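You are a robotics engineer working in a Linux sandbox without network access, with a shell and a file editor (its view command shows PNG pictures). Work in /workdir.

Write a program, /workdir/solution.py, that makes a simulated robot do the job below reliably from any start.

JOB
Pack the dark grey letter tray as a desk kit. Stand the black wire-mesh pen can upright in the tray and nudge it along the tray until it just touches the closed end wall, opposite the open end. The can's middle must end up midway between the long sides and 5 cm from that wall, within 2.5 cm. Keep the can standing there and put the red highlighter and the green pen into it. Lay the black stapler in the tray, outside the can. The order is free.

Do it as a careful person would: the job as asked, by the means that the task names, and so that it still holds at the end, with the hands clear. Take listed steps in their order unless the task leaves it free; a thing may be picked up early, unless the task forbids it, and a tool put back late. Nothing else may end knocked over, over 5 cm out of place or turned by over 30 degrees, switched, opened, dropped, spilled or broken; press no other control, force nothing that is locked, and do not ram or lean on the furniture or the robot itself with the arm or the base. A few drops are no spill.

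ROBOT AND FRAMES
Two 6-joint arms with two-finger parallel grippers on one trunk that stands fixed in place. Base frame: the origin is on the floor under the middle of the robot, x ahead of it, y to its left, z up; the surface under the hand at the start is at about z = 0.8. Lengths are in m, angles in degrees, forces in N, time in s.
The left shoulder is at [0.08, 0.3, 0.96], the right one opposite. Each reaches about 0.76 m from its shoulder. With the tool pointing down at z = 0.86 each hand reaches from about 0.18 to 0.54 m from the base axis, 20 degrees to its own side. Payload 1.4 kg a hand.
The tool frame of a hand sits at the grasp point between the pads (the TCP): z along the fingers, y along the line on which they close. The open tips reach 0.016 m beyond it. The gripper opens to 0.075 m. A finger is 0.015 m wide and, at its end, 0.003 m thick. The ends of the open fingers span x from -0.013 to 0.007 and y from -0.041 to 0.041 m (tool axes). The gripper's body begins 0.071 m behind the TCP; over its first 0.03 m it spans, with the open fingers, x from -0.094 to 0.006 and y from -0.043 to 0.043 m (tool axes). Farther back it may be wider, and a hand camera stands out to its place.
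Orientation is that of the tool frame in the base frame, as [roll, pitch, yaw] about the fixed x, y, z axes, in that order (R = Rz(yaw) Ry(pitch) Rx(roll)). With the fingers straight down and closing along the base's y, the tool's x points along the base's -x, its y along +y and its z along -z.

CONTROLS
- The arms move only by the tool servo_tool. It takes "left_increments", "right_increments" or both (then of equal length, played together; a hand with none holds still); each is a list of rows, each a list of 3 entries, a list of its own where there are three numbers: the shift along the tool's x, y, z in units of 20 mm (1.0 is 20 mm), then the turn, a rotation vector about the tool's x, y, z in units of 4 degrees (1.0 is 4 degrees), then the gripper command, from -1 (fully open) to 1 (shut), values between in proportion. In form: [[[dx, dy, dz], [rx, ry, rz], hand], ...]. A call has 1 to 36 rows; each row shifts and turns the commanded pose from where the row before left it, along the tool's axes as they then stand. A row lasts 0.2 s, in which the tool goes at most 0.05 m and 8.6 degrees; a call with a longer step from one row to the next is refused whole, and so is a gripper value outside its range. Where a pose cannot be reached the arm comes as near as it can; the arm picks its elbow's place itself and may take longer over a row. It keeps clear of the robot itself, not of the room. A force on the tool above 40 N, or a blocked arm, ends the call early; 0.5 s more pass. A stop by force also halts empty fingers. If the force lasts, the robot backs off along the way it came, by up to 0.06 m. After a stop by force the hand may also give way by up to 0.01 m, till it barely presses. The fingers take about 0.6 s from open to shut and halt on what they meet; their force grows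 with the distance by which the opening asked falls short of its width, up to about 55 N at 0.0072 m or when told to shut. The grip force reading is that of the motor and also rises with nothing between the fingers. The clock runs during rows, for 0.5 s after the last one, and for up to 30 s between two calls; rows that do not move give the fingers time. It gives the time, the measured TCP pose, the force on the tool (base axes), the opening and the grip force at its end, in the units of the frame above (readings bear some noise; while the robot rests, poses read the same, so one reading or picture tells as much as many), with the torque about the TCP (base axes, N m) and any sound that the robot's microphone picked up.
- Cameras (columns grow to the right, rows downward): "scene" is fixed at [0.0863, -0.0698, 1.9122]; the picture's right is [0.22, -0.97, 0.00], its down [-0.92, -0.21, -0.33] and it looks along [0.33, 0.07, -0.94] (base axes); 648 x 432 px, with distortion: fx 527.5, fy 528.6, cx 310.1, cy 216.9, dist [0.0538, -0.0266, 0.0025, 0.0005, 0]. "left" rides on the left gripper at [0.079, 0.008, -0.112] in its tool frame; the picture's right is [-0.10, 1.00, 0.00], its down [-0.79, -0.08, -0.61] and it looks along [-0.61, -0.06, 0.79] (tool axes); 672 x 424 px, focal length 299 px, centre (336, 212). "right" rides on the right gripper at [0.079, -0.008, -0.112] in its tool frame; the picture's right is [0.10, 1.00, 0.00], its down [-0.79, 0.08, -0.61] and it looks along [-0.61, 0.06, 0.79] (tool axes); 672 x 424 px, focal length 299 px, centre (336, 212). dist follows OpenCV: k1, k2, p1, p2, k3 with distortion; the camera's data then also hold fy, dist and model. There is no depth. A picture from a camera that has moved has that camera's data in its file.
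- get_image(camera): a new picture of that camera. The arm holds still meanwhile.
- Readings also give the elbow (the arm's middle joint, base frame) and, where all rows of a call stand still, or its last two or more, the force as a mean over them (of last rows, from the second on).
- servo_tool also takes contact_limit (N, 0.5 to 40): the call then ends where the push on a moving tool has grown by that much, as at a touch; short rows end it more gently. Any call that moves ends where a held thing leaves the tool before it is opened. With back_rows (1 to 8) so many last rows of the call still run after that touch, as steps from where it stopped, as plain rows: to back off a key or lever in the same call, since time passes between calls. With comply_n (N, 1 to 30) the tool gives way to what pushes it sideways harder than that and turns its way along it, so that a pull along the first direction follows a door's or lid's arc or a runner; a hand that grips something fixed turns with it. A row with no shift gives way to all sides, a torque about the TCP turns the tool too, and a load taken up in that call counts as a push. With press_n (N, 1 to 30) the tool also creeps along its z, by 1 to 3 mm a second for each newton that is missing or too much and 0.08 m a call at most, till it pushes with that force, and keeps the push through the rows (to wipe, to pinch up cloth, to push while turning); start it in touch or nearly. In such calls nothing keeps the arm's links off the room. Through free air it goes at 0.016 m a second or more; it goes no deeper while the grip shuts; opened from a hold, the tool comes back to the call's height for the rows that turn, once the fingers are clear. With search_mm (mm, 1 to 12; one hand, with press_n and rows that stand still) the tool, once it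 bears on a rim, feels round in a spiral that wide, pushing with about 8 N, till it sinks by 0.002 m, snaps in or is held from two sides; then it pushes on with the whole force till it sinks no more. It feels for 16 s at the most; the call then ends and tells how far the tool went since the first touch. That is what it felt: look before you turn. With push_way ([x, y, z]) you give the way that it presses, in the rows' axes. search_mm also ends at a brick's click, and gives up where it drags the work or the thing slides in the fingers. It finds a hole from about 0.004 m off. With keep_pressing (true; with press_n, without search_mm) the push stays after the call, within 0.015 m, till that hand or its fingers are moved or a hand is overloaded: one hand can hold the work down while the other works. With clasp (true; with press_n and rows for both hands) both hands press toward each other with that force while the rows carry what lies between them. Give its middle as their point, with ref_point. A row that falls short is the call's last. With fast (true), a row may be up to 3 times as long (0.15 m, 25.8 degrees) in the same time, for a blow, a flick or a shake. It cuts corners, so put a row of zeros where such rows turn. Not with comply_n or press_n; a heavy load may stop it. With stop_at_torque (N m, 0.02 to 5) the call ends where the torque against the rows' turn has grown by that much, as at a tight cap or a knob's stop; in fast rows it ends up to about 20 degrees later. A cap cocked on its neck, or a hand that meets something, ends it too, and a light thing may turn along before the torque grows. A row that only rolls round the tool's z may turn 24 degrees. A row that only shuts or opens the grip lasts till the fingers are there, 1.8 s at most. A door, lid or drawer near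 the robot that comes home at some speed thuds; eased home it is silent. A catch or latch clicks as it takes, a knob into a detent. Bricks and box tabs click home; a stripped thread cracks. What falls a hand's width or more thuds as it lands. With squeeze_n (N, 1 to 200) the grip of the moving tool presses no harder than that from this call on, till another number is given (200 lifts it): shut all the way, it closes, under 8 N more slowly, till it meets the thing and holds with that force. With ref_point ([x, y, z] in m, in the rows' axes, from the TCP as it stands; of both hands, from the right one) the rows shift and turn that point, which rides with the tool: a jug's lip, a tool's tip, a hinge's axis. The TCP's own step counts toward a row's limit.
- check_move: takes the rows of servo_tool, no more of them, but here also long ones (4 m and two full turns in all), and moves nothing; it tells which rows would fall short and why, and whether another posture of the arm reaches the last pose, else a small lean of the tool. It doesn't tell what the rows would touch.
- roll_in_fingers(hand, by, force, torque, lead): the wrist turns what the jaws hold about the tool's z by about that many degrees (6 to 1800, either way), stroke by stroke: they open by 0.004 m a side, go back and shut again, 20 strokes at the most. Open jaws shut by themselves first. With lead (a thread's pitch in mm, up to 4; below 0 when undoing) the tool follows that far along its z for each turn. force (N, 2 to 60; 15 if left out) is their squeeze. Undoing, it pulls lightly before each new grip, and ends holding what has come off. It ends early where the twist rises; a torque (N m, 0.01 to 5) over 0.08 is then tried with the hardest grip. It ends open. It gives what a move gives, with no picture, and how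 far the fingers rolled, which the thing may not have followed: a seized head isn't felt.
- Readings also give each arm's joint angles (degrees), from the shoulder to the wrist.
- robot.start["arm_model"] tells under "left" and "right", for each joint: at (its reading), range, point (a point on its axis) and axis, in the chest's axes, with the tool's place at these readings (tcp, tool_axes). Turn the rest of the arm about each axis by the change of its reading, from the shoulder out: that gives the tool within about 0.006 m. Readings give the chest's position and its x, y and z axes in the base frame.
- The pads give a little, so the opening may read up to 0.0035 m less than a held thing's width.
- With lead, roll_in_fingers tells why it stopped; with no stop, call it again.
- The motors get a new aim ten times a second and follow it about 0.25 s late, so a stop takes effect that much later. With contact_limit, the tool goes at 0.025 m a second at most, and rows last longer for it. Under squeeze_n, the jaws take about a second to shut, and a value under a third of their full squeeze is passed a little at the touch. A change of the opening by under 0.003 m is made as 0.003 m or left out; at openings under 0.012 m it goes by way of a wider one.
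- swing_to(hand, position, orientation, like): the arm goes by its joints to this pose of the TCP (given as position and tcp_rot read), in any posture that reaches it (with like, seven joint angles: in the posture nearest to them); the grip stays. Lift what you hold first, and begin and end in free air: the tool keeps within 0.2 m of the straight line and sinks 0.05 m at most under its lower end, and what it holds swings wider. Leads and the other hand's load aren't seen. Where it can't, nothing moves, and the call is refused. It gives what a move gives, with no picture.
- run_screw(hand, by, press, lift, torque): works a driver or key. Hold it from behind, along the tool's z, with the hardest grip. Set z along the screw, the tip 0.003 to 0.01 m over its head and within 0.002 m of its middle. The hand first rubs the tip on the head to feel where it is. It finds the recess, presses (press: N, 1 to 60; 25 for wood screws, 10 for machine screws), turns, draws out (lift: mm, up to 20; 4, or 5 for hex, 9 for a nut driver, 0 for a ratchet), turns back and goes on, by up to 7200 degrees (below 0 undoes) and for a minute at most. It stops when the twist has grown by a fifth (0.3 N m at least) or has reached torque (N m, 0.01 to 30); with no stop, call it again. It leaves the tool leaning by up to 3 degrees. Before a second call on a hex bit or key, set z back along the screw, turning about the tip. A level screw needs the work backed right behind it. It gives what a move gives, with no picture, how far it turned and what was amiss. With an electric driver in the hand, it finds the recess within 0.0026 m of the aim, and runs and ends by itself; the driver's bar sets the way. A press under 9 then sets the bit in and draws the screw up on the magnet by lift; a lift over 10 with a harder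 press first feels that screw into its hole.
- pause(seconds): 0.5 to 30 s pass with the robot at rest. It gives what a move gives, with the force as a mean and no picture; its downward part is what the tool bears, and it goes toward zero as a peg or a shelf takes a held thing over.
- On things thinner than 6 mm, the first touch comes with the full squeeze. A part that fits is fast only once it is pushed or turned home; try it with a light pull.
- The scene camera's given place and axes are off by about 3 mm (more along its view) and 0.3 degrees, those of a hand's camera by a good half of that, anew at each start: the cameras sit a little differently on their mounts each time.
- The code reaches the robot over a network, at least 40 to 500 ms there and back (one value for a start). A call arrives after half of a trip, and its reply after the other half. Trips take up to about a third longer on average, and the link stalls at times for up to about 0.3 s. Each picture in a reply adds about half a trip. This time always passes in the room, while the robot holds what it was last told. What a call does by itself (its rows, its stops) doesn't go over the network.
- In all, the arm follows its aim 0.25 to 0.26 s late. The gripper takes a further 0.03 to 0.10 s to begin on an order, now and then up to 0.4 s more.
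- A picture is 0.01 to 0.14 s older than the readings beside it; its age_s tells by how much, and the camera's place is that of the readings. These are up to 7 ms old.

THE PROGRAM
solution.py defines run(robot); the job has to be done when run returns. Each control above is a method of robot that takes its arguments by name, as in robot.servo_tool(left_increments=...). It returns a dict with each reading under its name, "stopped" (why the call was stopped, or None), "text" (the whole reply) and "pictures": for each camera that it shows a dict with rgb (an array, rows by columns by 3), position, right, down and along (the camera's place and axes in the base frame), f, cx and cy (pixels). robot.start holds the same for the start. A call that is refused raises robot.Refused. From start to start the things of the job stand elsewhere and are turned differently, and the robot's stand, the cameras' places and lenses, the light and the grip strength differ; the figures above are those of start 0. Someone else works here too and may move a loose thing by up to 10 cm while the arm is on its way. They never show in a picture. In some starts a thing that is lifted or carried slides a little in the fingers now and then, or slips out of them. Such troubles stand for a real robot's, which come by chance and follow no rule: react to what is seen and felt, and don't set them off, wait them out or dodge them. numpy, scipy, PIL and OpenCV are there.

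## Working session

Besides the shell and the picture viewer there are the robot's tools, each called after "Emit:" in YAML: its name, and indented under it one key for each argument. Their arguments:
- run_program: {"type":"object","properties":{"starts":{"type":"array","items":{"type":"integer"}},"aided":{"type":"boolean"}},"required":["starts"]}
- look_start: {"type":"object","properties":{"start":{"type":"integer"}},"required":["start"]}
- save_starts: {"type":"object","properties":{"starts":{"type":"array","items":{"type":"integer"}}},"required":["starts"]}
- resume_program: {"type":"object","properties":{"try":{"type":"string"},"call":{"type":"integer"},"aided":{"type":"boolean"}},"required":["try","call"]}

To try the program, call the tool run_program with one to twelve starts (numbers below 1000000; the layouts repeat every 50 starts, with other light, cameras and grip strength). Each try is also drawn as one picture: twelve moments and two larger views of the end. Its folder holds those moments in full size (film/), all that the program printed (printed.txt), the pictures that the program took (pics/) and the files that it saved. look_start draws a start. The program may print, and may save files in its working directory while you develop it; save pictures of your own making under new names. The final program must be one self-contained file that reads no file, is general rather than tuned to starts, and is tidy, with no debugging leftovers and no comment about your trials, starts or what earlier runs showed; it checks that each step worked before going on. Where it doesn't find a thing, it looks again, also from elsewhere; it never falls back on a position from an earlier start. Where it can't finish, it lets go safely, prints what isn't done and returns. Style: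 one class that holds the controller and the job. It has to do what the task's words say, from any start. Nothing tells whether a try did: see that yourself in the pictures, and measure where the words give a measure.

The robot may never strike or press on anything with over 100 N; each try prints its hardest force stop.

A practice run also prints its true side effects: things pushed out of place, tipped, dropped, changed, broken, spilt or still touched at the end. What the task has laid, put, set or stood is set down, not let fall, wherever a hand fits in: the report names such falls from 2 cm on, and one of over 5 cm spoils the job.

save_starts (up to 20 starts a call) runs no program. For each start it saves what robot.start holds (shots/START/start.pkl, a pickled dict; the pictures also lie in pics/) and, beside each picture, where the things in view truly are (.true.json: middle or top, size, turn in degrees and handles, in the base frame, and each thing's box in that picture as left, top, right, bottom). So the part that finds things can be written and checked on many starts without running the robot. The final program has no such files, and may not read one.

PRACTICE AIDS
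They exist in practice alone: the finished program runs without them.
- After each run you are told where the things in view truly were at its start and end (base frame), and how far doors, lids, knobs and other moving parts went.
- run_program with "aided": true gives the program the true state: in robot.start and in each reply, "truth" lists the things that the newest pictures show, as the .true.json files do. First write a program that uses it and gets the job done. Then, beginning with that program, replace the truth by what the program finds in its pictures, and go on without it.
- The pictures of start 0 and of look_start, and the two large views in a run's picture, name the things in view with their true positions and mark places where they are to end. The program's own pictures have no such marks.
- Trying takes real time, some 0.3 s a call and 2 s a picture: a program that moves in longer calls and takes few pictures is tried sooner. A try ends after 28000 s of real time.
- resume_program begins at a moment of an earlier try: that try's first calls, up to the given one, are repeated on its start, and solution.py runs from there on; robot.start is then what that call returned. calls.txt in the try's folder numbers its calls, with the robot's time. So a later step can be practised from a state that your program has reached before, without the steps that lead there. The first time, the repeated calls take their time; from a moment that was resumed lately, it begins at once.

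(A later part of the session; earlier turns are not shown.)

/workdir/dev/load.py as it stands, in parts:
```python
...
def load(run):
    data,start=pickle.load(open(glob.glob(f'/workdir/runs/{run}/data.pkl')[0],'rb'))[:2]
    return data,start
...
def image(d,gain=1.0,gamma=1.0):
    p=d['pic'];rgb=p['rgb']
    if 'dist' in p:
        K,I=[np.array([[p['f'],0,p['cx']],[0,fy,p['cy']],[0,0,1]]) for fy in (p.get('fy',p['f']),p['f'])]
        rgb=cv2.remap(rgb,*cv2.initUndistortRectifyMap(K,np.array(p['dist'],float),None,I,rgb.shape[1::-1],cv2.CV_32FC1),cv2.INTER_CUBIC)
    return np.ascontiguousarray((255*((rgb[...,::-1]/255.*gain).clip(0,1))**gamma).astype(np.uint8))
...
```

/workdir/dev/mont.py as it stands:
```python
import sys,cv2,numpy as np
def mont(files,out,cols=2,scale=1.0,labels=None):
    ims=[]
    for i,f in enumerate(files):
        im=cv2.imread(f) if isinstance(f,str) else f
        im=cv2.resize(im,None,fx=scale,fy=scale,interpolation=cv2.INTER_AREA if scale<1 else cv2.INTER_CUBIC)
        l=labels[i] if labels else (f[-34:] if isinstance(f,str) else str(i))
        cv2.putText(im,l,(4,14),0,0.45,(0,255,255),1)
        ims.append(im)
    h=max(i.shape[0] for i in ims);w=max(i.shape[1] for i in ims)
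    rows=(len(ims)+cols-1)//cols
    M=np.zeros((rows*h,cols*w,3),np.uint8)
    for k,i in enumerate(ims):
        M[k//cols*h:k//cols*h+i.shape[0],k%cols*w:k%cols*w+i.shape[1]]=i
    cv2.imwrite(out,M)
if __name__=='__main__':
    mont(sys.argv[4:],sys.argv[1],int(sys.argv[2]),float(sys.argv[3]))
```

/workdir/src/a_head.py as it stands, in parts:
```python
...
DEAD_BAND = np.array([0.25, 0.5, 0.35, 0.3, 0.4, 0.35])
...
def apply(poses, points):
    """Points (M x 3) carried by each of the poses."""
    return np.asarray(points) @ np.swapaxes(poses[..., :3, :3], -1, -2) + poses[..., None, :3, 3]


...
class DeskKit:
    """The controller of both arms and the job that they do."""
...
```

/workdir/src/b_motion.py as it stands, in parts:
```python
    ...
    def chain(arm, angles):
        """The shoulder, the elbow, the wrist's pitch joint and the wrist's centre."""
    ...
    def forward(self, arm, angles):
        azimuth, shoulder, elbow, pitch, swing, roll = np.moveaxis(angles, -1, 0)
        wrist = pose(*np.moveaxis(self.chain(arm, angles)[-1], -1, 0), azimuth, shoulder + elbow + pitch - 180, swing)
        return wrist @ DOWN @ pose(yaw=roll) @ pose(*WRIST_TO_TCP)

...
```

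Emit:
run_program:
  starts: [17,8,21,28]
  aided: true

```text
start 17: the program ran to its end; ended at 336 s after 130 calls; force stops 0; side effects: none; picture: runs/008_start17/film.png
truly, at the start (base frame, m): pen pot middle [0.679, -0.128, 0.849], turned 133.0 degrees; letter tray top [0.633, 0.094, 0.804], turned 85.0 degrees; highlighter middle [0.337, -0.04, 0.808], turned -71.0 degrees; pen middle [0.411, 0.069, 0.805], turned 77.0 degrees; stapler middle [0.326, 0.252, 0.816], turned -54.0 degrees; stapler arm middle [0.327, 0.251, 0.841], turned to -0.0 degrees (shut 0.0, open 9.0); folded cleaning cloth middle [0.398, -0.528, 0.803], its own corners [[0.316, -0.451, 0.801], [0.316, -0.458, 0.803], [0.32, -0.458, 0.804], [0.327, -0.454, 0.805]], 27% lying open; blood counter control key middle [0.588, 0.385, 1.025], slid to -0.0 (shut 0.0, open 0.002); blood counter tube drawer middle [0.608, 0.46, 0.902], slid to 0.0 (shut 0.0, open 0.11); blood counter clean key middle [0.588, 0.385, 1.06], slid to -0.0 (shut 0.0, open 0.002); blood counter count key middle [0.588, 0.45, 1.06], slid to -0.0 (shut 0.0, open 0.002); top letter tray middle [0.633, 0.094, 0.835], turned 85.0 degrees; sponge middle [0.57, -0.55, 0.816]; keyboard middle [0.455, 0.654, 0.813], turned -88.0 degrees; counter's lyse bottle middle [0.785, 0.285, 0.884], turned -90.0 degrees; deep cabinet top drawer middle [0.481, 0.365, 0.502], slid to 0.0 (shut 0.0, open 0.4)
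truly, at the end (base frame, m): pen pot middle [0.51, 0.108, 0.853], turned 161.0 degrees; letter tray top [0.634, 0.094, 0.804], turned 85.0 degrees; highlighter middle [0.524, 0.111, 0.867], turned -13.0 degrees; pen middle [0.484, 0.116, 0.878], turned -14.0 degrees; stapler middle [0.686, 0.108, 0.82], turned -26.0 degrees; folded cleaning cloth middle [0.398, -0.528, 0.803], its own corners [[0.316, -0.451, 0.801], [0.316, -0.458, 0.803], [0.32, -0.458, 0.804], [0.327, -0.454, 0.805]], 27% lying open; keyboard middle [0.455, 0.654, 0.813], turned -88.0 degrees; blood counter count key middle [0.588, 0.45, 1.06], slid to -0.0 (shut 0.0, open 0.002); blood counter control key middle [0.588, 0.385, 1.025], slid to -0.0 (shut 0.0, open 0.002); blood counter clean key middle [0.588, 0.385, 1.06], slid to -0.0 (shut 0.0, open 0.002); sponge middle [0.57, -0.55, 0.816]; blood counter tube drawer middle [0.608, 0.46, 0.902], slid to 0.0 (shut 0.0, open 0.11)
truly, parts that move: stapler arm turns from 0 (shut) to 9 (open) degrees: -0 at the start, -0 to -0 on the way, -0 at the end; blood counter control key slides from 0 (shut) to 2 (open) mm: -0 at the start, -0 to -0 on the way, -0 at the end; blood counter tube drawer slides from 0 (shut) to 110 (open) mm: 0 at the start, 0 to 0 on the way, 0 at the end; blood counter clean key slides from 0 (shut) to 2 (open) mm: -0 at the start, -0 to -0 on the way, -0 at the end; blood counter count key slides from 0 (shut) to 2 (open) mm: -0 at the start, -0 to -0 on the way, -0 at the end; deep cabinet top drawer slides from 0 (shut) to 400 (open) mm: 0 at the start, 0 to 0 on the way, 0 at the end; blood counter lyse feed arm turns from 0 (shut) to 90 (open) degrees: -0 at the start, -0 to -0 on the way, -0 at the end; blood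 counter diluent feed arm turns from 0 (shut) to 90 (open) degrees: -0 at the start, -0 to -0 on the way, -0 at the end
Trouble: the right arm was stopped: stopped in row 6 (right hand): the held thing left the tool; the commanded pose is now the measured one
The desk kit is packed.

start 8: the program ran to its end; ended at 211 s after 61 calls; force stops 0; side effects: none; picture: runs/008_start8/film.png
truly, at the start (base frame, m): pen pot middle [0.585, -0.255, 0.849], turned 53.0 degrees; letter tray top [0.596, 0.113, 0.804], turned -71.0 degrees; highlighter middle [0.483, -0.162, 0.808], turned 103.0 degrees; pen middle [0.368, -0.204, 0.805], turned -24.0 degrees; stapler middle [0.325, 0.183, 0.816], turned 60.0 degrees; stapler arm middle [0.326, 0.184, 0.841], turned to -0.0 degrees (shut 0.0, open 9.0); folded cleaning cloth middle [0.398, -0.428, 0.803], its own corners [[0.316, -0.351, 0.801], [0.316, -0.358, 0.803], [0.32, -0.358, 0.804], [0.327, -0.354, 0.805]], 27% lying open; sponge middle [0.57, -0.45, 0.816]; keyboard middle [0.455, 0.521, 0.813], turned -88.0 degrees; top letter tray middle [0.596, 0.113, 0.835], turned -71.0 degrees; blood counter tube drawer middle [0.608, 0.56, 0.902], slid to 0.0 (shut 0.0, open 0.11); tube rocker middle [0.72, -0.5, 0.852], turned -90.0 degrees; tube rocker cradle middle [0.73, -0.5, 0.894], turned to 0.0 degrees (shut -22.0, open 22.0); tube rocker power switch middle [0.631, -0.605, 0.821], turned to -12.0 degrees (shut -12.0, open 12.0); counter's lyse bottle middle [0.785, 0.385, 0.884], turned -90.0 degrees; blood counter lyse feed arm middle [0.801, 0.385, 0.958], turned to -0.0 degrees (shut 0.0, open 90.0)
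truly, at the end (base frame, m): pen pot middle [0.397, -0.048, 0.849], turned 91.0 degrees; letter tray top [0.596, 0.113, 0.804], turned -71.0 degrees; highlighter middle [0.483, -0.162, 0.808], turned 103.0 degrees; pen middle [0.368, -0.204, 0.805], turned -24.0 degrees; stapler middle [0.325, 0.183, 0.816], turned 60.0 degrees; stapler arm middle [0.326, 0.184, 0.841], turned to -0.0 degrees (shut 0.0, open 9.0); top letter tray middle [0.596, 0.113, 0.835], turned -71.0 degrees; folded cleaning cloth middle [0.398, -0.428, 0.803], its own corners [[0.316, -0.351, 0.801], [0.316, -0.358, 0.803], [0.32, -0.358, 0.804], [0.327, -0.354, 0.805]], 27% lying open; sponge middle [0.57, -0.45, 0.816]
truly, parts that move: stapler arm turns from 0 (shut) to 9 (open) degrees: -0 at the start, -0 to -0 on the way, -0 at the end; blood counter tube drawer slides from 0 (shut) to 110 (open) mm: 0 at the start, 0 to 0 on the way, 0 at the end; tube rocker cradle turns from -22 (shut) to 22 (open) degrees: 0 at the start, 0 to 0 on the way, 0 at the end; tube rocker power switch turns from -12 (shut) to 12 (open) degrees: -12 at the start, -12 to -12 on the way, -12 at the end; blood counter lyse feed arm turns from 0 (shut) to 90 (open) degrees: -0 at the start, -0 to -0 on the way, -0 at the end; blood counter control key slides from 0 (shut) to 2 (open) mm: -0 at the start, -0 to -0 on the way, -0 at the end; blood counter clean key slides from 0 (shut) to 2 (open) mm: -0 at the start, -0 to -0 on the way, -0 at the end; blood counter count key slides from 0 (shut) to 2 (open) mm: -0 at the start, -0 to -0 on the way, -0 at the end
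Trouble: the can is not where it was
Trouble: the can is not where it was
Trouble: the can is not where it was
Trouble: the can is not where it was
Trouble: the can is not where it was
Trouble: the can is not where it was
Trouble: the can is not where it was
Not done: can

start 21: the program ran to its end; ended at 204 s after 61 calls; force stops 0; side effects: none; picture: runs/008_start21/film.png
truly, at the start (base frame, m): pen pot middle [0.606, -0.206, 0.849], turned 52.0 degrees; letter tray top [0.695, 0.083, 0.804], turned 36.0 degrees; highlighter middle [0.383, -0.162, 0.808], turned -156.0 degrees; pen middle [0.394, 0.038, 0.805], turned -63.0 degrees; stapler middle [0.375, 0.205, 0.816], turned -101.0 degrees; stapler arm middle [0.375, 0.204, 0.841], turned to -0.0 degrees (shut 0.0, open 9.0); folded cleaning cloth middle [0.448, -0.378, 0.803], its own corners [[0.366, -0.301, 0.801], [0.366, -0.308, 0.803], [0.37, -0.308, 0.804], [0.377, -0.304, 0.805]], 27% lying open; sponge middle [0.62, -0.4, 0.816]; keyboard middle [0.505, 0.582, 0.813], turned -88.0 degrees; blood counter control key middle [0.638, 0.535, 1.025], slid to -0.0 (shut 0.0, open 0.002); top letter tray middle [0.695, 0.083, 0.835], turned 36.0 degrees; blood counter clean key middle [0.638, 0.535, 1.06], slid to -0.0 (shut 0.0, open 0.002); tube rocker power switch middle [0.681, -0.555, 0.821], turned to -12.0 degrees (shut -12.0, open 12.0); blood counter tube drawer middle [0.658, 0.61, 0.902], slid to 0.0 (shut 0.0, open 0.11); tube rocker middle [0.77, -0.45, 0.852], turned -90.0 degrees; tube rocker cradle middle [0.78, -0.45, 0.894], turned to 0.0 degrees (shut -22.0, open 22.0)
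truly, at the end (base frame, m): pen pot middle [0.6, -0.207, 0.849], turned 52.0 degrees; letter tray top [0.695, 0.083, 0.804], turned 36.0 degrees; highlighter middle [0.383, -0.162, 0.808], turned -156.0 degrees; pen middle [0.394, 0.038, 0.805], turned -63.0 degrees; stapler middle [0.375, 0.205, 0.816], turned -101.0 degrees; sponge middle [0.62, -0.4, 0.816]; top letter tray middle [0.695, 0.083, 0.835], turned 36.0 degrees; folded cleaning cloth middle [0.448, -0.378, 0.803], its own corners [[0.366, -0.301, 0.801], [0.366, -0.308, 0.803], [0.37, -0.308, 0.804], [0.377, -0.304, 0.805]], 27% lying open; tube rocker cradle middle [0.78, -0.45, 0.894], turned to 0.0 degrees (shut -22.0, open 22.0); tube rocker middle [0.77, -0.45, 0.852], turned -90.0 degrees; keyboard middle [0.505, 0.582, 0.813], turned -88.0 degrees; stapler arm middle [0.375, 0.204, 0.841], turned to -0.0 degrees (shut 0.0, open 9.0); tube rocker power switch middle [0.681, -0.555, 0.821], turned to -12.0 degrees (shut -12.0, open 12.0); blood counter control key middle [0.638, 0.535, 1.025], slid to -0.0 (shut 0.0, open 0.002); blood counter clean key middle [0.638, 0.535, 1.06], slid to -0.0 (shut 0.0, open 0.002)
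truly, parts that move: stapler arm turns from 0 (shut) to 9 (open) degrees: -0 at the start, -0 to -0 on the way, -0 at the end; blood counter control key slides from 0 (shut) to 2 (open) mm: -0 at the start, -0 to -0 on the way, -0 at the end; blood counter clean key slides from 0 (shut) to 2 (open) mm: -0 at the start, -0 to -0 on the way, -0 at the end; tube rocker power switch turns from -12 (shut) to 12 (open) degrees: -12 at the start, -12 to -12 on the way, -12 at the end; blood counter tube drawer slides from 0 (shut) to 110 (open) mm: 0 at the start, 0 to 0 on the way, 0 at the end; tube rocker cradle turns from -22 (shut) to 22 (open) degrees: 0 at the start, 0 to 0 on the way, 0 at the end; blood counter count key slides from 0 (shut) to 2 (open) mm: -0 at the start, -0 to -0 on the way, -0 at the end; tip cabinet top drawer slides from 0 (shut) to 400 (open) mm: 0 at the start, 0 to 0 on the way, 0 at the end
Trouble: the fingers met something on the way to the can
Trouble: the can is not where it was
Trouble: the can is not where it was
Trouble: the can is not where it was
Trouble: the can is not where it was
Trouble: the can is not where it was
Trouble: the can is not where it was
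Trouble: the can is not where it was
Not done: can

start 28: the program ran to its end; ended at 336 s after 125 calls; force stops 0; side effects: none; picture: runs/008_start28/film.png
truly, at the start (base frame, m): pen pot middle [0.552, -0.238, 0.849], turned 83.0 degrees; letter tray top [0.518, -0.02, 0.804], turned 82.0 degrees; highlighter middle [0.361, -0.281, 0.808], turned -114.0 degrees; pen middle [0.302, -0.059, 0.805], turned -87.0 degrees; stapler middle [0.255, 0.16, 0.816], turned 90.0 degrees; folded cleaning cloth middle [0.348, -0.478, 0.803], its own corners [[0.266, -0.401, 0.801], [0.266, -0.408, 0.803], [0.27, -0.408, 0.804], [0.277, -0.404, 0.805]], 27% lying open; stapler arm middle [0.255, 0.161, 0.841], turned to -0.0 degrees (shut 0.0, open 9.0); blood counter control key middle [0.538, 0.435, 1.025], slid to -0.0 (shut 0.0, open 0.002); sponge middle [0.52, -0.5, 0.816]; blood counter clean key middle [0.538, 0.435, 1.06], slid to -0.0 (shut 0.0, open 0.002); blood counter tube drawer middle [0.558, 0.51, 0.902], slid to 0.0 (shut 0.0, open 0.11); keyboard middle [0.34, 0.56, 0.813], turned -88.0 degrees; blood counter count key middle [0.538, 0.5, 1.06], slid to -0.0 (shut 0.0, open 0.002); top letter tray middle [0.518, -0.02, 0.835], turned 82.0 degrees; counter's lyse bottle middle [0.735, 0.335, 0.884], turned -90.0 degrees; blood counter lyse feed arm middle [0.751, 0.335, 0.958], turned to -0.0 degrees (shut 0.0, open 90.0)
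truly, at the end (base frame, m): pen pot middle [0.391, -0.004, 0.853], turned 121.0 degrees; letter tray top [0.514, -0.019, 0.804], turned 82.0 degrees; highlighter middle [0.391, 0.005, 0.869], turned 38.0 degrees; pen middle [0.302, -0.059, 0.805], turned -87.0 degrees; stapler middle [0.526, -0.007, 0.82], turned 31.0 degrees; top letter tray middle [0.514, -0.019, 0.835], turned 82.0 degrees; stapler arm middle [0.528, -0.007, 0.845], turned to -0.0 degrees (shut 0.0, open 9.0); keyboard middle [0.34, 0.56, 0.813], turned -88.0 degrees; blood counter count key middle [0.538, 0.5, 1.06], slid to -0.0 (shut 0.0, open 0.002); blood counter control key middle [0.538, 0.435, 1.025], slid to -0.0 (shut 0.0, open 0.002); blood counter clean key middle [0.538, 0.435, 1.06], slid to -0.0 (shut 0.0, open 0.002); blood counter tube drawer middle [0.558, 0.51, 0.902], slid to 0.0 (shut 0.0, open 0.11)
truly, parts that move: stapler arm turns from 0 (shut) to 9 (open) degrees: -0 at the start, -0 to -0 on the way, -0 at the end; blood counter control key slides from 0 (shut) to 2 (open) mm: -0 at the start, -0 to -0 on the way, -0 at the end; blood counter clean key slides from 0 (shut) to 2 (open) mm: -0 at the start, -0 to -0 on the way, -0 at the end; blood counter tube drawer slides from 0 (shut) to 110 (open) mm: 0 at the start, 0 to 0 on the way, 0 at the end; blood counter count key slides from 0 (shut) to 2 (open) mm: -0 at the start, -0 to -0 on the way, -0 at the end; blood counter lyse feed arm turns from 0 (shut) to 90 (open) degrees: -0 at the start, -0 to -0 on the way, -0 at the end; tube rocker cradle turns from -22 (shut) to 22 (open) degrees: 0 at the start, 0 to 0 on the way, 0 at the end; tube rocker power switch turns from -12 (shut) to 12 (open) degrees: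 -12 at the start, -12 to -12 on the way, -12 at the end
Trouble: the right arm was stopped: stopped in row 9 (right hand): the held thing left the tool; the commanded pose is now the measured one
Trouble: the fingers met something on the way to the pen
Trouble: the fingers met something on the way to the pen
Trouble: the fingers met something on the way to the pen
Not done: pen
```

```bash
cd /workdir && for s in 17 28 21 8; do echo == $s; grep -n -B1 -A1 'MOVED\|STOP' runs/008_start$s/log.txt | cut -c1-210 | head -50; done
```

```text
== 17
26-   #19 t47 r descend n9 at [ 0.671 -0.107  0.888] e[-1. -1.  3.] a0.3 F[2. 1. 0.] w0.0520 
27:      MOVED #20 pen pot [ 0.679 -0.128  0.849] -> [ 0.679 -0.131  0.849] yaw 133.0 130.0 tilt 0
28-   #20 t50 r jaws<pick<move n2 at [ 0.672 -0.108  0.885] e[-1. -1.  1.] a0.4 F[2. 0. 1.] w0.0065 
--
47-NUDGE from [ 0.082 -0.01   0.004]
48:      MOVED #34 pen pot [0.559 0.107 0.853] -> [0.519 0.045 0.853] yaw 154.0 155.0 tilt 0
49-   #34 t90 l travel<calibrate n28 at [0.59  0.154 0.96 ] e[-1.  1.  1.] a0.2 F[-5.  1.  0.] w0.0750 
--
70-   #49 t131 l settle<nudge n2 at [ 0.515 -0.011  0.907] e[-1.  0. -2.] a0.4 F[-7.  5. -1.] w0.0335 
71:      MOVED #50 pen pot [0.519 0.045 0.853] -> [0.509 0.103 0.853] yaw 155.0 160.0 tilt 0
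72-   #50 t136 l nudge n23 at [0.518 0.057 0.907] e[ 3. -3. -1.] a0.7 F[ 7. -6.  1.] w0.0335 
73:      MOVED #51 pen pot [0.509 0.103 0.853] -> [0.509 0.108 0.853] yaw 160.0 161.0 tilt 0
74-   #51 t138 l settle<nudge n2 at [0.517 0.062 0.908] e[ 2.  1. -1.] a0.3 F[-4.  1. -2.] w0.0335 
--
104- release stapler {'centre': [0.686, 0.108, 0.823], 'yaw': -26.0, 'tilt': 3, 'foot_top_z': [0.804, 0.843]}
105:      MOVED #73 stapler [0.686 0.108 0.823] -> [0.686 0.108 0.82 ] yaw -26.0 -26.0 tilt 0
106-   #73 t189 l jaws<release<release n2 at [0.692 0.105 0.853] e[ 6. -3. 10.] a2.2 F[ 3. -1.  1.] w0.0583 
--
123-   #84 t217 r descend n7 at [ 0.358 -0.086  0.817] e[1. 1. 3.] a0.4 F[-2. -1.  3.] w0.0425 
124:      MOVED #85 highlighter [ 0.337 -0.04   0.808] -> [ 0.342 -0.038  0.809] yaw -71.0 -71.0 tilt 1
125-   #85 t220 r jaws<pick<move n2 at [ 0.359 -0.086  0.817] e[2. 2. 3.] a0.7 F[-0. -0.  2.] w0.0160 
126:   STOP time: 222.1 | left_position: [0.2024, 0.509, 1.0402] | left_tcp_rot: [178.6, 30.8, -125.4] | left_contact_force: [0.4, 0.2, 0.8] | left_torque: [-0.06, 0.01, -0.02] | left_opening: 0.0583 | left_fin
127- release highlighter {'centre': [0.339, -0.04, 0.808], 'yaw': -70.0, 'tilt': 0, 'foot_top_z': [0.8, 0.817]}
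--
144-   #98 t252 r descend n7 at [ 0.36  -0.087  0.817] e[1. 0. 3.] a0.3 F[-1. -1.  4.] w0.0420 
145:      MOVED #99 highlighter [ 0.339 -0.04   0.808] -> [ 0.346 -0.036  0.809] yaw -70.0 -71.0 tilt 0
146-   #99 t255 r jaws<pick<move n2 at [ 0.364 -0.086  0.816] e[4. 2. 3.] a0.8 F[ 1. -0.  4.] w0.0160 
--
171-   #119 t307 l descend n7 at [0.405 0.004 0.82 ] e[-1. -0.  7.] a0.4 F[ 0. -1.  5.] w0.0362 
172:      MOVED #120 pen [0.411 0.069 0.805] -> [0.413 0.069 0.805] yaw 77.0 78.0 tilt 1
173-   #120 t310 l jaws<pick<move n2 at [0.408 0.003 0.82 ] e[ 3. -2.  6.] a0.8 F[ 3. -5.  6.] w0.0110 
--
177-   #124 t322 l descend n8 at [0.494 0.11  0.992] e[-1. -2.  1.] a0.5 F[ 0. -1.  2.] w0.0107 held-err [16. -4.  9.] tilt 90 foot 0.856 
178:      MOVED #125 highlighter [0.5   0.117 0.869] -> [0.524 0.111 0.867] yaw 51.0 -13.0 tilt 79
179-   #125 t325 l descend n10 at [0.496 0.112 0.942] e[1. 0. 7.] a1.4 F[ 1. -1.  3.] w0.0107 held-err [17. -6.  8.] tilt 90 foot 0.808 
180- release pen {'centre': [0.495, 0.113, 0.879], 'yaw': 65.0, 'tilt': 90, 'foot_top_z': [0.808, 0.95]}
181:      MOVED #126 pen [0.495 0.113 0.879] -> [0.484 0.116 0.878] yaw 65.0 -14.0 tilt 100
182-   #126 t327 l jaws<release<release n2 at [0.496 0.112 0.942] e[1. 0. 7.] a1.3 F[-1. -1.  3.] w0.0297 
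== 28
28-   #20 t49 r descend n8 at [ 0.551 -0.28   0.892] e[-0. -1.  2.] a0.7 F[-6.  0. -2.] w0.0521 
29:      MOVED #21 pen pot [ 0.552 -0.238  0.849] -> [ 0.552 -0.235  0.852] yaw 83.0 82.0 tilt 4
30-   #21 t52 r jaws<pick<move n2 at [ 0.552 -0.281  0.892] e[ 1. -1.  2.] a0.9 F[-0.  1. -0.] w0.0046 
--
38- release can {'centre': [0.455, -0.012, 0.857], 'yaw': 111.0, 'tilt': 6, 'foot_top_z': [0.803, 0.911]}
39:      MOVED #29 pen pot [ 0.455 -0.012  0.857] -> [ 0.452 -0.013  0.853] yaw 111.0 118.0 tilt 0
40-   #29 t67 r jaws<release<release n2 at [ 0.478 -0.051  0.899] e[1. 0. 8.] a1.0 F[5. 2. 2.] w0.0361 
--
55-   #38 t94 r descend n6 at [ 0.508 -0.021  0.882] e[1. 0. 1.] a0.5 F[1. 0. 2.] w0.0601 
56:      MOVED #39 pen pot [ 0.452 -0.013  0.853] -> [ 0.394 -0.004  0.853] yaw 118.0 121.0 tilt 0
57-   #39 t100 r nudge n25 at [ 0.436 -0.012  0.88 ] e[ 6.  0. -1.] a0.8 F[ 5.  1. -1.] w0.0601 
58:      MOVED #40 pen pot [ 0.394 -0.004  0.853] -> [ 0.39  -0.004  0.854] yaw 121.0 120.0 tilt 1
59:      MOVED #40 letter tray [ 0.518 -0.02   0.804] -> [ 0.515 -0.019  0.804] yaw 82.0 82.0 tilt None
60-   #40 t101 r settle<nudge n2 at [ 0.43  -0.013  0.883] e[ 1. -1.  1.] a0.4 F[4. 0. 2.] w0.0601 
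--
79-   #52 t133 r jaws<pick<move n2 at [0.258 0.158 0.839] e[ 2. -1. -2.] a0.7 F[2. 3. 3.] w0.0347 
80:   STOP time: 136.1 | left_position: [0.2054, 0.5086, 1.0376] | left_tcp_rot: [-179.5, 30.1, -124.4] | left_contact_force: [-0.5, 1.4, -0.4] | left_torque: [-0.01, 0.0, 0.01] | left_opening: 0.075 | left_fin
81- release stapler {'centre': [0.25, 0.163, 0.816], 'yaw': 88.0, 'tilt': 0, 'foot_top_z': [0.8, 0.832]}
--
109- release stapler {'centre': [0.525, -0.008, 0.833], 'yaw': 32.0, 'tilt': 2, 'foot_top_z': [0.815, 0.851]}
110:      MOVED #76 stapler [ 0.525 -0.008  0.833] -> [ 0.526 -0.007  0.82 ] yaw 32.0 31.0 tilt 0
111-   #76 t192 r jaws<release<release n2 at [ 0.534 -0.011  0.857] e[ 6.  3. 12.] a2.2 F[6. 4. 1.] w0.0575 
== 21
25-   #19 t46 r descend n8 at [ 0.618 -0.172  0.909] e[11.  3. 23.] a4.0 F[-2. -1.  4.] w0.0519 
26:      MOVED #20 pen pot [ 0.607 -0.206  0.85 ] -> [ 0.6   -0.207  0.849] yaw 52.0 52.0 tilt 0
27-   #20 t48 r withdraw n7 at [ 0.607 -0.175  0.956] e[ 0. -0. -4.] a0.3 F[ 0. -0. -3.] w0.0519 
== 8
34-   #21 t73 r descend n8 at [ 0.59  -0.222  0.887] e[ 1. -2. -2.] a1.0 F[13.  2.  2.] w0.0520 
35:      MOVED #22 pen pot [ 0.585 -0.255  0.849] -> [ 0.588 -0.261  0.852] yaw 53.0 58.0 tilt 4
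36-   #22 t76 r jaws<pick<move n2 at [ 0.588 -0.221  0.886] e[-0. -1. -3.] a1.2 F[ 4.  0. -0.] w0.0055 
--
43- release can {'centre': [0.396, -0.047, 0.853], 'yaw': 89.0, 'tilt': 4, 'foot_top_z': [0.8, 0.905]}
44:      MOVED #29 pen pot [ 0.396 -0.047  0.853] -> [ 0.397 -0.048  0.849] yaw 89.0 91.0 tilt 0
45-   #29 t91 r jaws<release<release n2 at [ 0.378 -0.019  0.885] e[-0.  3.  2.] a0.6 F[1. 1. 1.] w0.0365 
```

```bash
cd /workdir && cat > dev/s2.py <<'E'
from load import *
for run in sys.argv[1:]:
    data,start,moves=pickle.load(open(f'runs/{run}/data.pkl','rb'))
    print('==',run)
    for m in moves:
        if m['arm']!='left' and run[-2:]=='17': continue
        if 'jaws' in m['tag']: continue
        print(m['call'],m['arm'][0],'%-9s'%[t for t in m['tag'] if t not in('follow','slide')][0],'%-4s'%(m['load']['name'][:3] if m['load'] else ''),np.round(m['got']).astype(int),'aim-got',np.round(m['aim']-m['got'],2),'slack',np.round(m['slack'],1))
E
python3 dev/s2.py 008_start17 | head -75
```

```text
== 008_start17
1 l withdraw       [ 0 25 80 76  0  0] aim-got [ 0.04 -0.81 -0.35  0.2  -0.   -0.06] slack [-0. -1. -1.  1. -0. -0.]
2 l travel         [ 55 -20 110  60   0   0] aim-got [ 0.37 -0.27 -0.01 -0.07 -0.36  0.1 ] slack [ 1. -1.  1. -1. -1. -1.]
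34 l travel         [ -9  45  53  49 -22   8] aim-got [-0.37  0.57 -0.21 -0.71 -0.23  0.13] slack [-1.  1. -1. -1. -1.  1.]
36 l travel         [-40  52  39  73  32 -59] aim-got [-0.15 -0.21  1.4  -0.99  0.28 -0.09] slack [-1.  1. -1.  1.  1. -1.]
38 l travel         [-21  39  62  45  15  65] aim-got [ 0.34 -0.83  0.17 -0.26 -0.38  0.18] slack [ 1. -1.  1. -1. -1.  1.]
40 l travel         [ 55 -21 111  62   1   0] aim-got [ 0.08 -0.32  0.12  0.05 -0.02 -0.3 ] slack [ 1. -1.  1.  1. -1. -1.]
42 l travel         [-36  49  45  64  -5  54] aim-got [-0.33  0.96 -1.08  0.15 -0.01  0.26] slack [-1.  1. -1.  1. -1.  1.]
43 l descend        [-37  53  41  66  -5  54] aim-got [-0.11  1.23 -1.41  0.36 -0.09  0.25] slack [-0.7  1.  -1.   0.5 -1.   1. ]
44 l settle         [-36  55  37  67  -4  54] aim-got [-0.08  0.02  1.02 -0.76  0.17 -0.02] slack [-0.2  1.  -1.   1.   1.   0.2]
45 l settle         [-36  54  40  66  -6  54] aim-got [-0.27 -1.42  1.3  -0.87 -0.06  0.02] slack [-0.9 -1.   1.  -1.  -1.   0.2]
46 l settle         [-37  54  39  67  -5  54] aim-got [-0.2  -1.31  1.06 -0.91  0.35  0.09] slack [-1.  -1.  -1.   1.   1.   0.4]
47 l descend        [-36  53  44  62  -6  54] aim-got [-0.06 -0.31  0.64 -0.44  0.06 -0.02] slack [-0.1 -0.6  1.  -1.  -1.   0.5]
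48 l settle         [-37  54  44  63  -5  54] aim-got [-0.1   0.95 -0.73  0.28  0.37 -0.27] slack [-0.8  1.  -1.   1.   1.  -0.6]
49 l settle         [-36  54  43  63  -5  54] aim-got [ 0.06  0.87 -0.85  0.22 -0.1   0.05] slack [ 0.2  1.  -1.   1.  -1.   0.6]
50 l nudge          [-30  42  66  53  -8  61] aim-got [ 0.35 -0.68  0.33  0.3   0.09  0.16] slack [ 1. -1.  1. -1. -1.  1.]
51 l settle         [-29  41  66  54  -7  61] aim-got [ 0.21 -0.75  0.24  1.22  0.54 -0.14] slack [ 1.  -1.   1.   1.   0.6  0.8]
52 l settle         [-29  41  66  55  -8  61] aim-got [-0.16 -0.85  0.52  0.45  0.04 -0.61] slack [-0.2 -1.   0.2  1.  -1.  -1. ]
53 l withdraw       [-31  42  63  56  -7  59] aim-got [-0.39  1.   -0.49  0.17  0.36 -0.42] slack [-1.  1. -1.  1.  1. -1.]
54 l withdraw       [-31  44  52  66  -7  59] aim-got [-0.34  0.26  0.38 -0.34  0.43 -0.34] slack [-1.  1. -1.  1.  1. -1.]
55 l travel         [ 54 -21 111  61   2   0] aim-got [ 0.54 -0.39  0.39 -0.02 -0.3   0.04] slack [ 1. -1.  1. -1.  1. -1.]
57 l travel         [  7 -16 135  38 -36  53] aim-got [-0.41 -0.37  0.8  -0.44 -0.22 -0.27] slack [-1.  1.  1. -1. -1.  1.]
59 l travel         [  6 -17 136  36 -35  50] aim-got [-0.52 -0.48  0.51 -0.34  0.57 -0.49] slack [-1. -1.  1. -1.  1. -1.]
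60 l descend        [  6 -12 145  24 -35  50] aim-got [-0.47  0.33  0.52 -0.8   0.37 -0.58] slack [-1.  1.  1. -1.  1. -1.]
61 l settle         [  6 -12 145  23 -35  49] aim-got [-0.27 -0.14 -0.36 -0.39 -0.2  -0.34] slack [-1.   1.  -1.  -1.  -1.  -0.7]
62 l settle         [  6 -13 144  23 -35  50] aim-got [-0.05 -0.49 -0.35  0.01  0.26 -0.21] slack [ 0.6 -1.  -1.   1.   0.9  0.4]
63 l settle         [  6 -12 144  23 -35  49] aim-got [-0.32  0.18 -0.08 -0.59 -0.3  -0.37] slack [-0.9  1.  -0.9 -0.7 -1.  -1. ]
64 l descend        [  6  -5 150  10 -35  50] aim-got [-0.1  -0.    0.76 -0.82  0.35 -0.24] slack [ 0.1  1.   1.  -1.   0.6  1. ]
66 l withdraw  sta  [  6 -17 137  37 -34  50] aim-got [-0.14 -1.01 -0.84 -0.9  -0.74 -0.29] slack [ 0.1 -1.  -1.   1.   0.6  1. ]
67 l travel    sta  [-16  56  45  34  -4   6] aim-got [-0.21 -0.28 -0.98 -2.5   0.19 -0.37] slack [-1.  1. -1. -1.  1. -1.]
68 l descend   sta  [-16  66  35  39  -4   6] aim-got [-0.18  0.87 -3.01 -0.55 -0.   -0.06] slack [-1.   1.  -1.   1.   1.  -0.7]
69 l settle    sta  [-16  69  29  40  -5   7] aim-got [ 0.11 -0.96 -0.1  -2.75 -0.53  0.28] slack [ 0.3  1.  -1.  -1.  -1.   0.9]
70 l settle    sta  [-16  67  33  38  -5   6] aim-got [-0.05 -2.13 -0.74 -1.93  0.32 -0.34] slack [-0.1 -1.   1.  -1.   1.  -0.8]
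71 l settle    sta  [-16  66  31  39  -4   6] aim-got [-0.1  -1.38 -0.68 -1.79  0.03 -0.03] slack [-0.5 -1.  -1.   1.   1.  -0.9]
72 l descend   sta  [-16  70  34  34  -5   7] aim-got [ 0.07 -0.22  1.14 -2.77 -0.44  0.26] slack [-0.2  1.   1.  -1.  -0.9  1. ]
74 l withdraw       [-16  56  45  30  -5   7] aim-got [ 0.04 -1.27  0.76 -0.7  -0.08  0.12] slack [ 0.2 -1.   1.  -1.  -1.   0.6]
76 l travel         [ 55 -21 110  60   1   0] aim-got [ 0.06 -0.45  0.6  -0.2   0.14 -0.06] slack [ 1. -1.  1.  1.  1. -1.]
114 l travel         [-48  46  60  71  11  56] aim-got [-0.32  0.51  0.41 -0.39  0.51  0.15] slack [-1.  1. -1.  1.  1.  1.]
116 l travel         [-48  50  55  76   7  58] aim-got [ 0.1   0.49  0.28 -0.39  0.1   0.  ] slack [ 1.  1. -1.  1. -1.  1.]
117 l descend        [-48  54  55  73   7  58] aim-got [ 0.22  1.16 -0.24  0.06 -0.17  0.09] slack [ 1.   1.   0.1 -1.  -1.   1. ]
118 l settle         [-48  56  55  76   8  57] aim-got [ 0.11  1.19 -0.25  0.58  0.45 -0.29] slack [ 0.6  1.   0.4  1.   1.  -1. ]
119 l descend        [-48  58  57  72   8  57] aim-got [ 0.14  1.64  0.71 -1.28 -0.03  0.11] slack [ 0.8  1.   1.  -1.  -1.   1. ]
121 l withdraw  pen  [-48  52  56  77   8  57] aim-got [-0.16 -1.03  0.27  0.18  0.65 -0.29] slack [-0.8 -1.   1.   1.   1.  -0.8]
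122 l travel    pen  [-25  -2 129 -26   5   1] aim-got [-0.26  0.4   0.68 -0.87  0.57 -0.2 ] slack [ 1.  1.  1. -1. -1. -1.]
123 l settle    pen  [-26  -3 130 -27   6   1] aim-got [-0.49 -0.57  0.48 -0.69  0.55  0.17] slack [-1.  -1.   1.  -1.   1.  -0.2]
124 l descend   pen  [-25   5 138 -43   5   1] aim-got [ 0.04  0.54  0.55 -0.86  0.25  0.43] slack [ 1.   1.   1.  -1.  -1.   0.8]
125 l descend   pen  [-25  15 142 -59   6   1] aim-got [0.15 0.95 0.53 0.07 0.02 0.22] slack [ 1.   1.   1.  -1.  -0.2  0.1]
127 l withdraw       [-26   3 137 -40   7   1] aim-got [-0.17 -0.78 -0.39  0.55  0.01  0.04] slack [-0.9 -1.  -1.   1.   1.  -0.1]
129 l travel         [ 54 -20 111  61   2   0] aim-got [ 0.65 -0.6  -0.45  0.37 -0.24  0.35] slack [ 1. -1. -1.  1. -1. -1.]
```

```bash
cd /workdir && cat > dev/s3.py <<'E'
from load import *
R=[]
for f in sorted(sum([glob.glob(f'runs/{a}/data.pkl') for a in sys.argv[1:]],[])):
    data,start,moves=pickle.load(open(f,'rb'));s=DeskKit(Record(start=start))
    prev={}
    for m in moves:
        arm=s.arms[m['arm']=='right'];tag=[t for t in m['tag'] if t not in('follow','slide')][0]
        p=prev.get(arm.name);prev[arm.name]=m
        if p is None or tag in('jaws','settle'):continue
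        tool=s.forward(arm,m['got']);
        if tag in('descend',) and (tool[2,3]<0.83 or m['load']):continue
        sh,el,wr,ce=s.chain(arm,m['got']);u=np.array([np.cos(np.radians(m['got'][0])),np.sin(np.radians(m['got'][0])),0])
        hand=apply(tool,[[-0.04,0,-0.1]])[0]
        lev=[(hand-sh)@u,(hand-el)@u,(hand-wr)@u]
        R.append((f[5:16],m['load'] and m['load']['name'],m['slack'],m['aim']-m['got'],lev,m['got']-p['got'],[(tool[:3,3]-j)@u for j in(sh,el,wr)],tag))
ld=np.array([r[1] or '' for r in R]);S=np.array([r[2] for r in R]);E=np.array([r[3] for r in R]);L=np.array([r[4] for r in R]);D=np.array([r[5] for r in R]);LT=np.array([r[6] for r in R]);run=np.array([r[0] for r in R]);tg=np.array([r[7] for r in R])
for j in range(6):
    k=(np.abs(S[:,j])>0.99)&(np.abs(D[:,j])>2)&(ld=='')
    l=np.abs(L[:,min(max(j-1,0),2)])
    A=np.c_[S[:,j],S[:,j]*l,np.ones(len(S)),l][k];x=np.linalg.lstsq(A,E[k,j],rcond=None)[0]
    print(j,k.sum(),x,'res',(A@x-E[k,j]).std().round(2),'raw',(E[k,j]-DEAD_BAND[j]*S[k,j]).std().round(2))
    for r in sorted(set(run)):
        kk=k&(run==r);
        if kk.sum()>5: print('    ',r,kk.sum(),'band',np.median((E[:,j]*S[:,j])[kk]).round(2),'mean res',np.mean((E[:,j]-np.c_[S[:,j],S[:,j]*l,np.ones(len(S)),l]@x)[kk]).round(2),end=';')
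    print()
    if j in(1,2,3):
        for n in('can','stapler','highlighter'):
            kk=ld==n
            if kk.any():
                res=(E[:,j]-np.c_[S[:,j],S[:,j]*l,np.ones(len(S)),l]@x)[kk];lt=LT[kk,j-1];print('    ',n,kk.sum(),'per m',(res@lt/(lt@lt)).round(2),'res',(res-lt*(res@lt/(lt@lt))).std().round(2))
k=(np.abs(S[:,2])>0.99)&(np.abs(D[:,2])>2)&(ld=='')
for i in np.flatnonzero(k)[np.argsort(L[k,1])][::3]: print(run[i],tg[i],L[i].round(2),S[i,1:4],E[i,1:4].round(2),D[i,1:4].round())
E
python3 dev/s3.py '008_*'
```

```text
0 84 [ 0.274 -0.215  0.015 -0.007] res 0.15 raw 0.16
     008_start17 22 band 0.25 mean res -0.02;     008_start21 20 band 0.2 mean res -0.04;     008_start28 22 band 0.18 mean res 0.02;     008_start8/ 20 band 0.15 mean res 0.04;
1 110 [-0.287  2.402  0.018 -0.221] res 0.28 raw 0.39
     008_start17 33 band 0.49 mean res -0.08;     008_start21 22 band 0.49 mean res 0.06;     008_start28 33 band 0.76 mean res 0.03;     008_start8/ 22 band 0.47 mean res 0.01;
     can 6 per m -0.55 res 0.34
     stapler 4 per m -1.88 res 0.33
     highlighter 4 per m -0.41 res 0.2
2 129 [-0.246  2.002 -0.213  0.346] res 0.49 raw 0.5
     008_start17 39 band 0.39 mean res 0.17;     008_start21 23 band 0.27 mean res 0.02;     008_start28 43 band 0.47 mean res -0.06;     008_start8/ 24 band 0.19 mean res -0.18;
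     can 6 per m -2.5 res 0.47
     stapler 4 per m -1.86 res 0.29
     highlighter 4 per m 0.47 res 0.15
3 122 [ 0.067  3.567 -0.177  3.366] res 0.39 raw 0.41
     008_start17 36 band 0.21 mean res -0.14;     008_start21 23 band 0.3 mean res 0.14;     008_start28 40 band 0.27 mean res 0.04;     008_start8/ 23 band 0.41 mean res 0.0;
     can 6 per m -2.53 res 0.36
     stapler 4 per m -15.17 res 0.27
     highlighter 4 per m -3.61 res 0.11
4 73 [ 0.345 -1.877 -0.041  0.6  ] res 0.22 raw 0.29
     008_start17 20 band 0.17 mean res 0.06;     008_start21 18 band 0.06 mean res 0.02;     008_start28 17 band 0.37 mean res -0.03;     008_start8/ 18 band 0.2 mean res -0.07;
5 79 [ 0.261 -1.618  0.066 -0.771] res 0.2 raw 0.29
     008_start17 19 band 0.16 mean res -0.1;     008_start21 18 band -0.08 mean res 0.02;     008_start28 22 band 0.19 mean res 0.02;     008_start8/ 20 band 0.21 mean res 0.05;
008_start28 descend [ 0.26  0.2  -0.  ] [ 1.  1. -1.] [0.76 0.04 0.11] [ 5.  4. -9.]
008_start28 descend [ 0.41  0.2  -0.04] [ 1.  1. -1.] [ 0.79  0.11 -0.21] [ 2.  4. -7.]
008_start28 travel [ 0.41  0.21 -0.04] [ 1. -1.  1.] [ 0.79 -0.71  0.5 ] [ 69. -46.  22.]
008_start17 descend [ 0.33  0.21 -0.  ] [ 1.  1. -1.] [ 0.66  0.18 -0.2 ] [ 4.  4. -8.]
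008_start17 travel [ 0.33  0.23 -0.  ] [ 1. -1. -1.] [ 0.16  0.45 -0.52] [44. -5. -8.]
008_start17 withdraw [ 0.33  0.24 -0.01] [-1. -1.  1.] [-0.74 -0.44  0.03] [ -6. -11.  17.]
008_start28 travel [0.43 0.27 0.03] [-1. -1.  1.] [-0.09 -0.04  0.19] [-1. -5. 11.]
008_start28 withdraw [0.48 0.27 0.04] [ 1. -1.  1.] [ 0.18  0.3  -0.05] [  2. -22.  17.]
008_start28 withdraw [0.47 0.28 0.04] [-1.  1. -1.] [-1.04  0.48 -0.3 ] [-7. -8.  8.]
008_start8/ descend [0.51 0.28 0.04] [ 1.  1. -1.] [ 1.51 -1.99  1.14] [ 7. -4.  1.]
008_start8/ descend [0.51 0.29 0.04] [-1.  1. -1.] [-1.15  0.86 -0.56] [ 2.  6. -6.]
008_start28 travel [0.47 0.29 0.04] [ 1. -1.  1.] [ 0.89 -0.58  0.26] [ 64. -55.   3.]
008_start8/ travel [0.49 0.29 0.05] [ 1. -1.  1.] [ 0.38 -0.77  0.59] [ 1. -3.  4.]
008_start17 withdraw [0.47 0.29 0.04] [ 1. -1.  1.] [ 0.26  0.38 -0.34] [  1. -11.  10.]
008_start28 descend [0.48 0.29 0.04] [ 0.53  1.   -1.  ] [ 0.19  0.85 -0.49] [ -0.  11. -11.]
008_start28 withdraw [0.43 0.29 0.06] [ 1. -1.  1.] [ 0.83 -0.84  0.32] [ 2. -3.  2.]
008_start28 nudge [0.43 0.3  0.07] [-1.  1. -1.] [-0.67  0.64  0.21] [-13.  23. -10.]
008_start17 travel [0.5  0.3  0.05] [ 1. -1.  1.] [ 0.96 -1.08  0.15] [ 69. -67.   2.]
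008_start17 travel [0.21 0.31 0.06] [-1.  1.  1.] [-0.32  0.12  0.05] [-59.  50.  17.]
008_start17 travel [0.21 0.31 0.06] [-1.  1. -1.] [-0.39  0.39 -0.02] [-64.  59.  -4.]
008_start17 travel [0.22 0.31 0.07] [-1.  1. -1.] [-0.32  0.28 -0.15] [-39.  14.  -6.]
008_start28 travel [0.22 0.31 0.07] [-1.  1. -1.] [-0.4   0.46 -0.45] [-69.  80. -20.]
008_start17 travel [0.22 0.31 0.07] [-1.  1. -1.] [-0.48  0.57 -0.54] [-45.  30. -16.]
008_start8/ travel [0.22 0.31 0.07] [-1.  1. -1.] [-0.36  0.42 -0.41] [-45.  30. -16.]
008_start28 travel [0.22 0.31 0.07] [-1.  1. -1.] [-0.2   0.19 -0.24] [-45.  31. -16.]
008_start17 travel [0.22 0.31 0.07] [-1.  1.  1.] [-0.45  0.6  -0.2 ] [-77.  66.  30.]
008_start28 descend [0.49 0.31 0.06] [ 1.  1. -1.] [ 1.1  -0.03 -0.41] [ 0.  7. -7.]
008_start8/ travel [0.22 0.32 0.07] [-1.  1.  1.] [-0.09  0.15  0.14] [-45.  30.  21.]
008_start28 travel [0.49 0.32 0.06] [ 1. -1. -1.] [ 0.83 -0.49 -0.23] [ 60. -45. -13.]
008_start21 travel [0.52 0.32 0.08] [ 1. -1. -1.] [ 0.32  0.37 -0.17] [ 70. -73.  -6.]
008_start21 travel [0.23 0.32 0.08] [-1.  1.  1.] [-0.31  0.23  0.58] [-44.  15.  59.]
008_start17 travel [0.51 0.32 0.07] [ 1. -1. -1.] [ 0.57 -0.21 -0.71] [ 65. -58. -11.]
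008_start17 travel [0.53 0.32 0.07] [ 1. -1.  1.] [ 0.19 -1.12  0.72] [ 0. -4.  7.]
008_start8/ travel [0.44 0.33 0.08] [-1.  1. -1.] [-1.1   0.73 -0.59] [-14.  35. -30.]
008_start8/ travel [0.44 0.34 0.08] [ 1. -1. -1.] [ 0.63 -0.78 -0.08] [ 45. -30. -21.]
008_start17 travel [0.54 0.34 0.09] [ 1. -1. -1.] [ 0.38 -0.28 -0.12] [ 69. -57. -23.]
008_start21 travel [0.54 0.34 0.09] [-1.  1. -1.] [-0.86  0.69 -0.84] [ -1.  15. -19.]
008_start17 travel [0.56 0.35 0.1 ] [ 1. -1.  1.] [ 1.43 -1.66  1.34] [  5. -12.  10.]
008_start17 withdraw [0.57 0.36 0.1 ] [-1.  1. -1.] [-1.27  0.76 -0.7 ] [-14.  10.  -3.]
008_start17 travel [0.55 0.36 0.11] [-1.  1. -1.] [-0.67  0.13 -0.4 ] [ -1.   9. -22.]
008_start21 travel [0.54 0.37 0.12] [-1.  1. -1.] [-1.05  0.79 -1.  ] [-10.  22. -28.]
008_start21 travel [0.48 0.37 0.12] [ 1. -1. -1.] [ 1.   -0.68 -0.36] [ 43. -14. -59.]
008_start21 travel [0.48 0.37 0.13] [ 1. -1. -1.] [ 0.74 -0.5  -0.08] [ 44. -15. -59.]
```

```bash
cd /workdir && cat > dev/s4.py <<'E'
from load import *
ims=[];lab=[]
for run,calls in [(a.split(':')[0],a.split(':')[1].split(',')) for a in sys.argv[1:]]:
    data,start=load(run)
    for d in data:
        if str(d['call']) in calls or d['tag'] in calls:
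            ims.append(image(d,1,0.55));lab.append(f"{run} #{d['call']} {d['tag']}")
mont(ims[:6],'v/m.png',2,1.0,lab);print(len(ims),lab)
E
for r in 007_start0 007_start1 008_start17 008_start28; do python3 - <<E
import sys;sys.path.insert(0,'dev')
from load import *
print('$r',[(d['call'],d['cam'][0],d['tag'][:3]) for d in load('$r')[0]])
E
done; python3 dev/s4.py 007_start0:71,164 007_start1:28,33,35 008_start28:31
```

```text
007_start0 [(5, 's', 'sur'), (8, 'r', 'sig'), (10, 'r', 'sig'), (12, 'r', 'sig'), (14, 'r', 'ins'), (31, 'r', 'rel'), (34, 's', 'sur'), (36, 'l', 'sig'), (38, 'l', 'sig'), (40, 'l', 'sig'), (42, 'l', 'ins'), (51, 's', 'sur'), (53, 'l', 'ins'), (55, 'l', 'ins'), (71, 'l', 'rel'), (73, 's', 'sur'), (88, 's', 'sur'), (90, 'l', 'ins'), (105, 'l', 'rel'), (107, 's', 'sur'), (109, 'r', 'ins'), (122, 'r', 'rel'), (125, 's', 'sur'), (128, 'l', 'ins'), (144, 'l', 'rel'), (146, 's', 'sur'), (149, 'l', 'ins'), (164, 'l', 'rel'), (166, 's', 'sur')]
007_start1 [(5, 's', 'sur'), (8, 'r', 'sig'), (10, 'r', 'sig'), (12, 'r', 'sig'), (14, 'r', 'ins'), (28, 'r', 'rel'), (31, 's', 'sur'), (33, 'l', 'sig'), (35, 'l', 'sig'), (37, 'l', 'sig'), (39, 's', 'sur'), (52, 's', 'sur'), (54, 'l', 'ins'), (56, 's', 'sur'), (58, 'l', 'ins'), (60, 's', 'sur'), (62, 'l', 'ins'), (64, 's', 'sur'), (66, 'l', 'ins'), (68, 's', 'sur'), (70, 'l', 'ins'), (72, 's', 'sur'), (74, 'l', 'ins'), (76, 's', 'sur'), (78, 'l', 'ins'), (80, 's', 'sur'), (82, 'l', 'ins'), (84, 's', 'sur'), (86, 'l', 'ins'), (88, 's', 'sur'), (90, 'l', 'ins'), (92, 's', 'sur'), (94, 'l', 'ins')]
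008_start17 [(5, 's', 'sur'), (7, 'r', 'sig'), (9, 'r', 'sig'), (11, 'r', 'sig'), (13, 'r', 'ins'), (30, 'r', 'rel'), (33, 's', 'sur'), (35, 'l', 'sig'), (37, 'l', 'sig'), (39, 'l', 'sig'), (41, 's', 'sur'), (56, 's', 'sur'), (58, 'l', 'ins'), (75, 'l', 'rel'), (77, 's', 'sur'), (80, 'r', 'ins'), (89, 'r', 'rel'), (92, 's', 'sur'), (95, 'r', 'ins'), (109, 'r', 'rel'), (112, 's', 'sur'), (115, 'l', 'ins'), (128, 'l', 'rel'), (130, 's', 'sur')]
008_start28 [(5, 's', 'sur'), (7, 'r', 'sig'), (9, 'r', 'sig'), (11, 'r', 'sig'), (13, 'r', 'ins'), (15, 'r', 'ins'), (31, 'r', 'rel'), (33, 's', 'sur'), (44, 's', 'sur'), (47, 'r', 'ins'), (56, 'r', 'rel'), (59, 's', 'sur'), (62, 'r', 'ins'), (78, 'r', 'rel'), (80, 's', 'sur'), (82, 'r', 'ins'), (95, 'r', 'rel'), (97, 's', 'sur'), (100, 'r', 'ins'), (107, 's', 'sur'), (110, 'r', 'ins'), (116, 's', 'sur'), (119, 'r', 'ins')]
6 ['007_start0 #71 release', '007_start0 #164 release', '007_start1 #28 release', '007_start1 #33 sight_tray', '007_start1 #35 sight_tray', '008_start28 #31 release']
```

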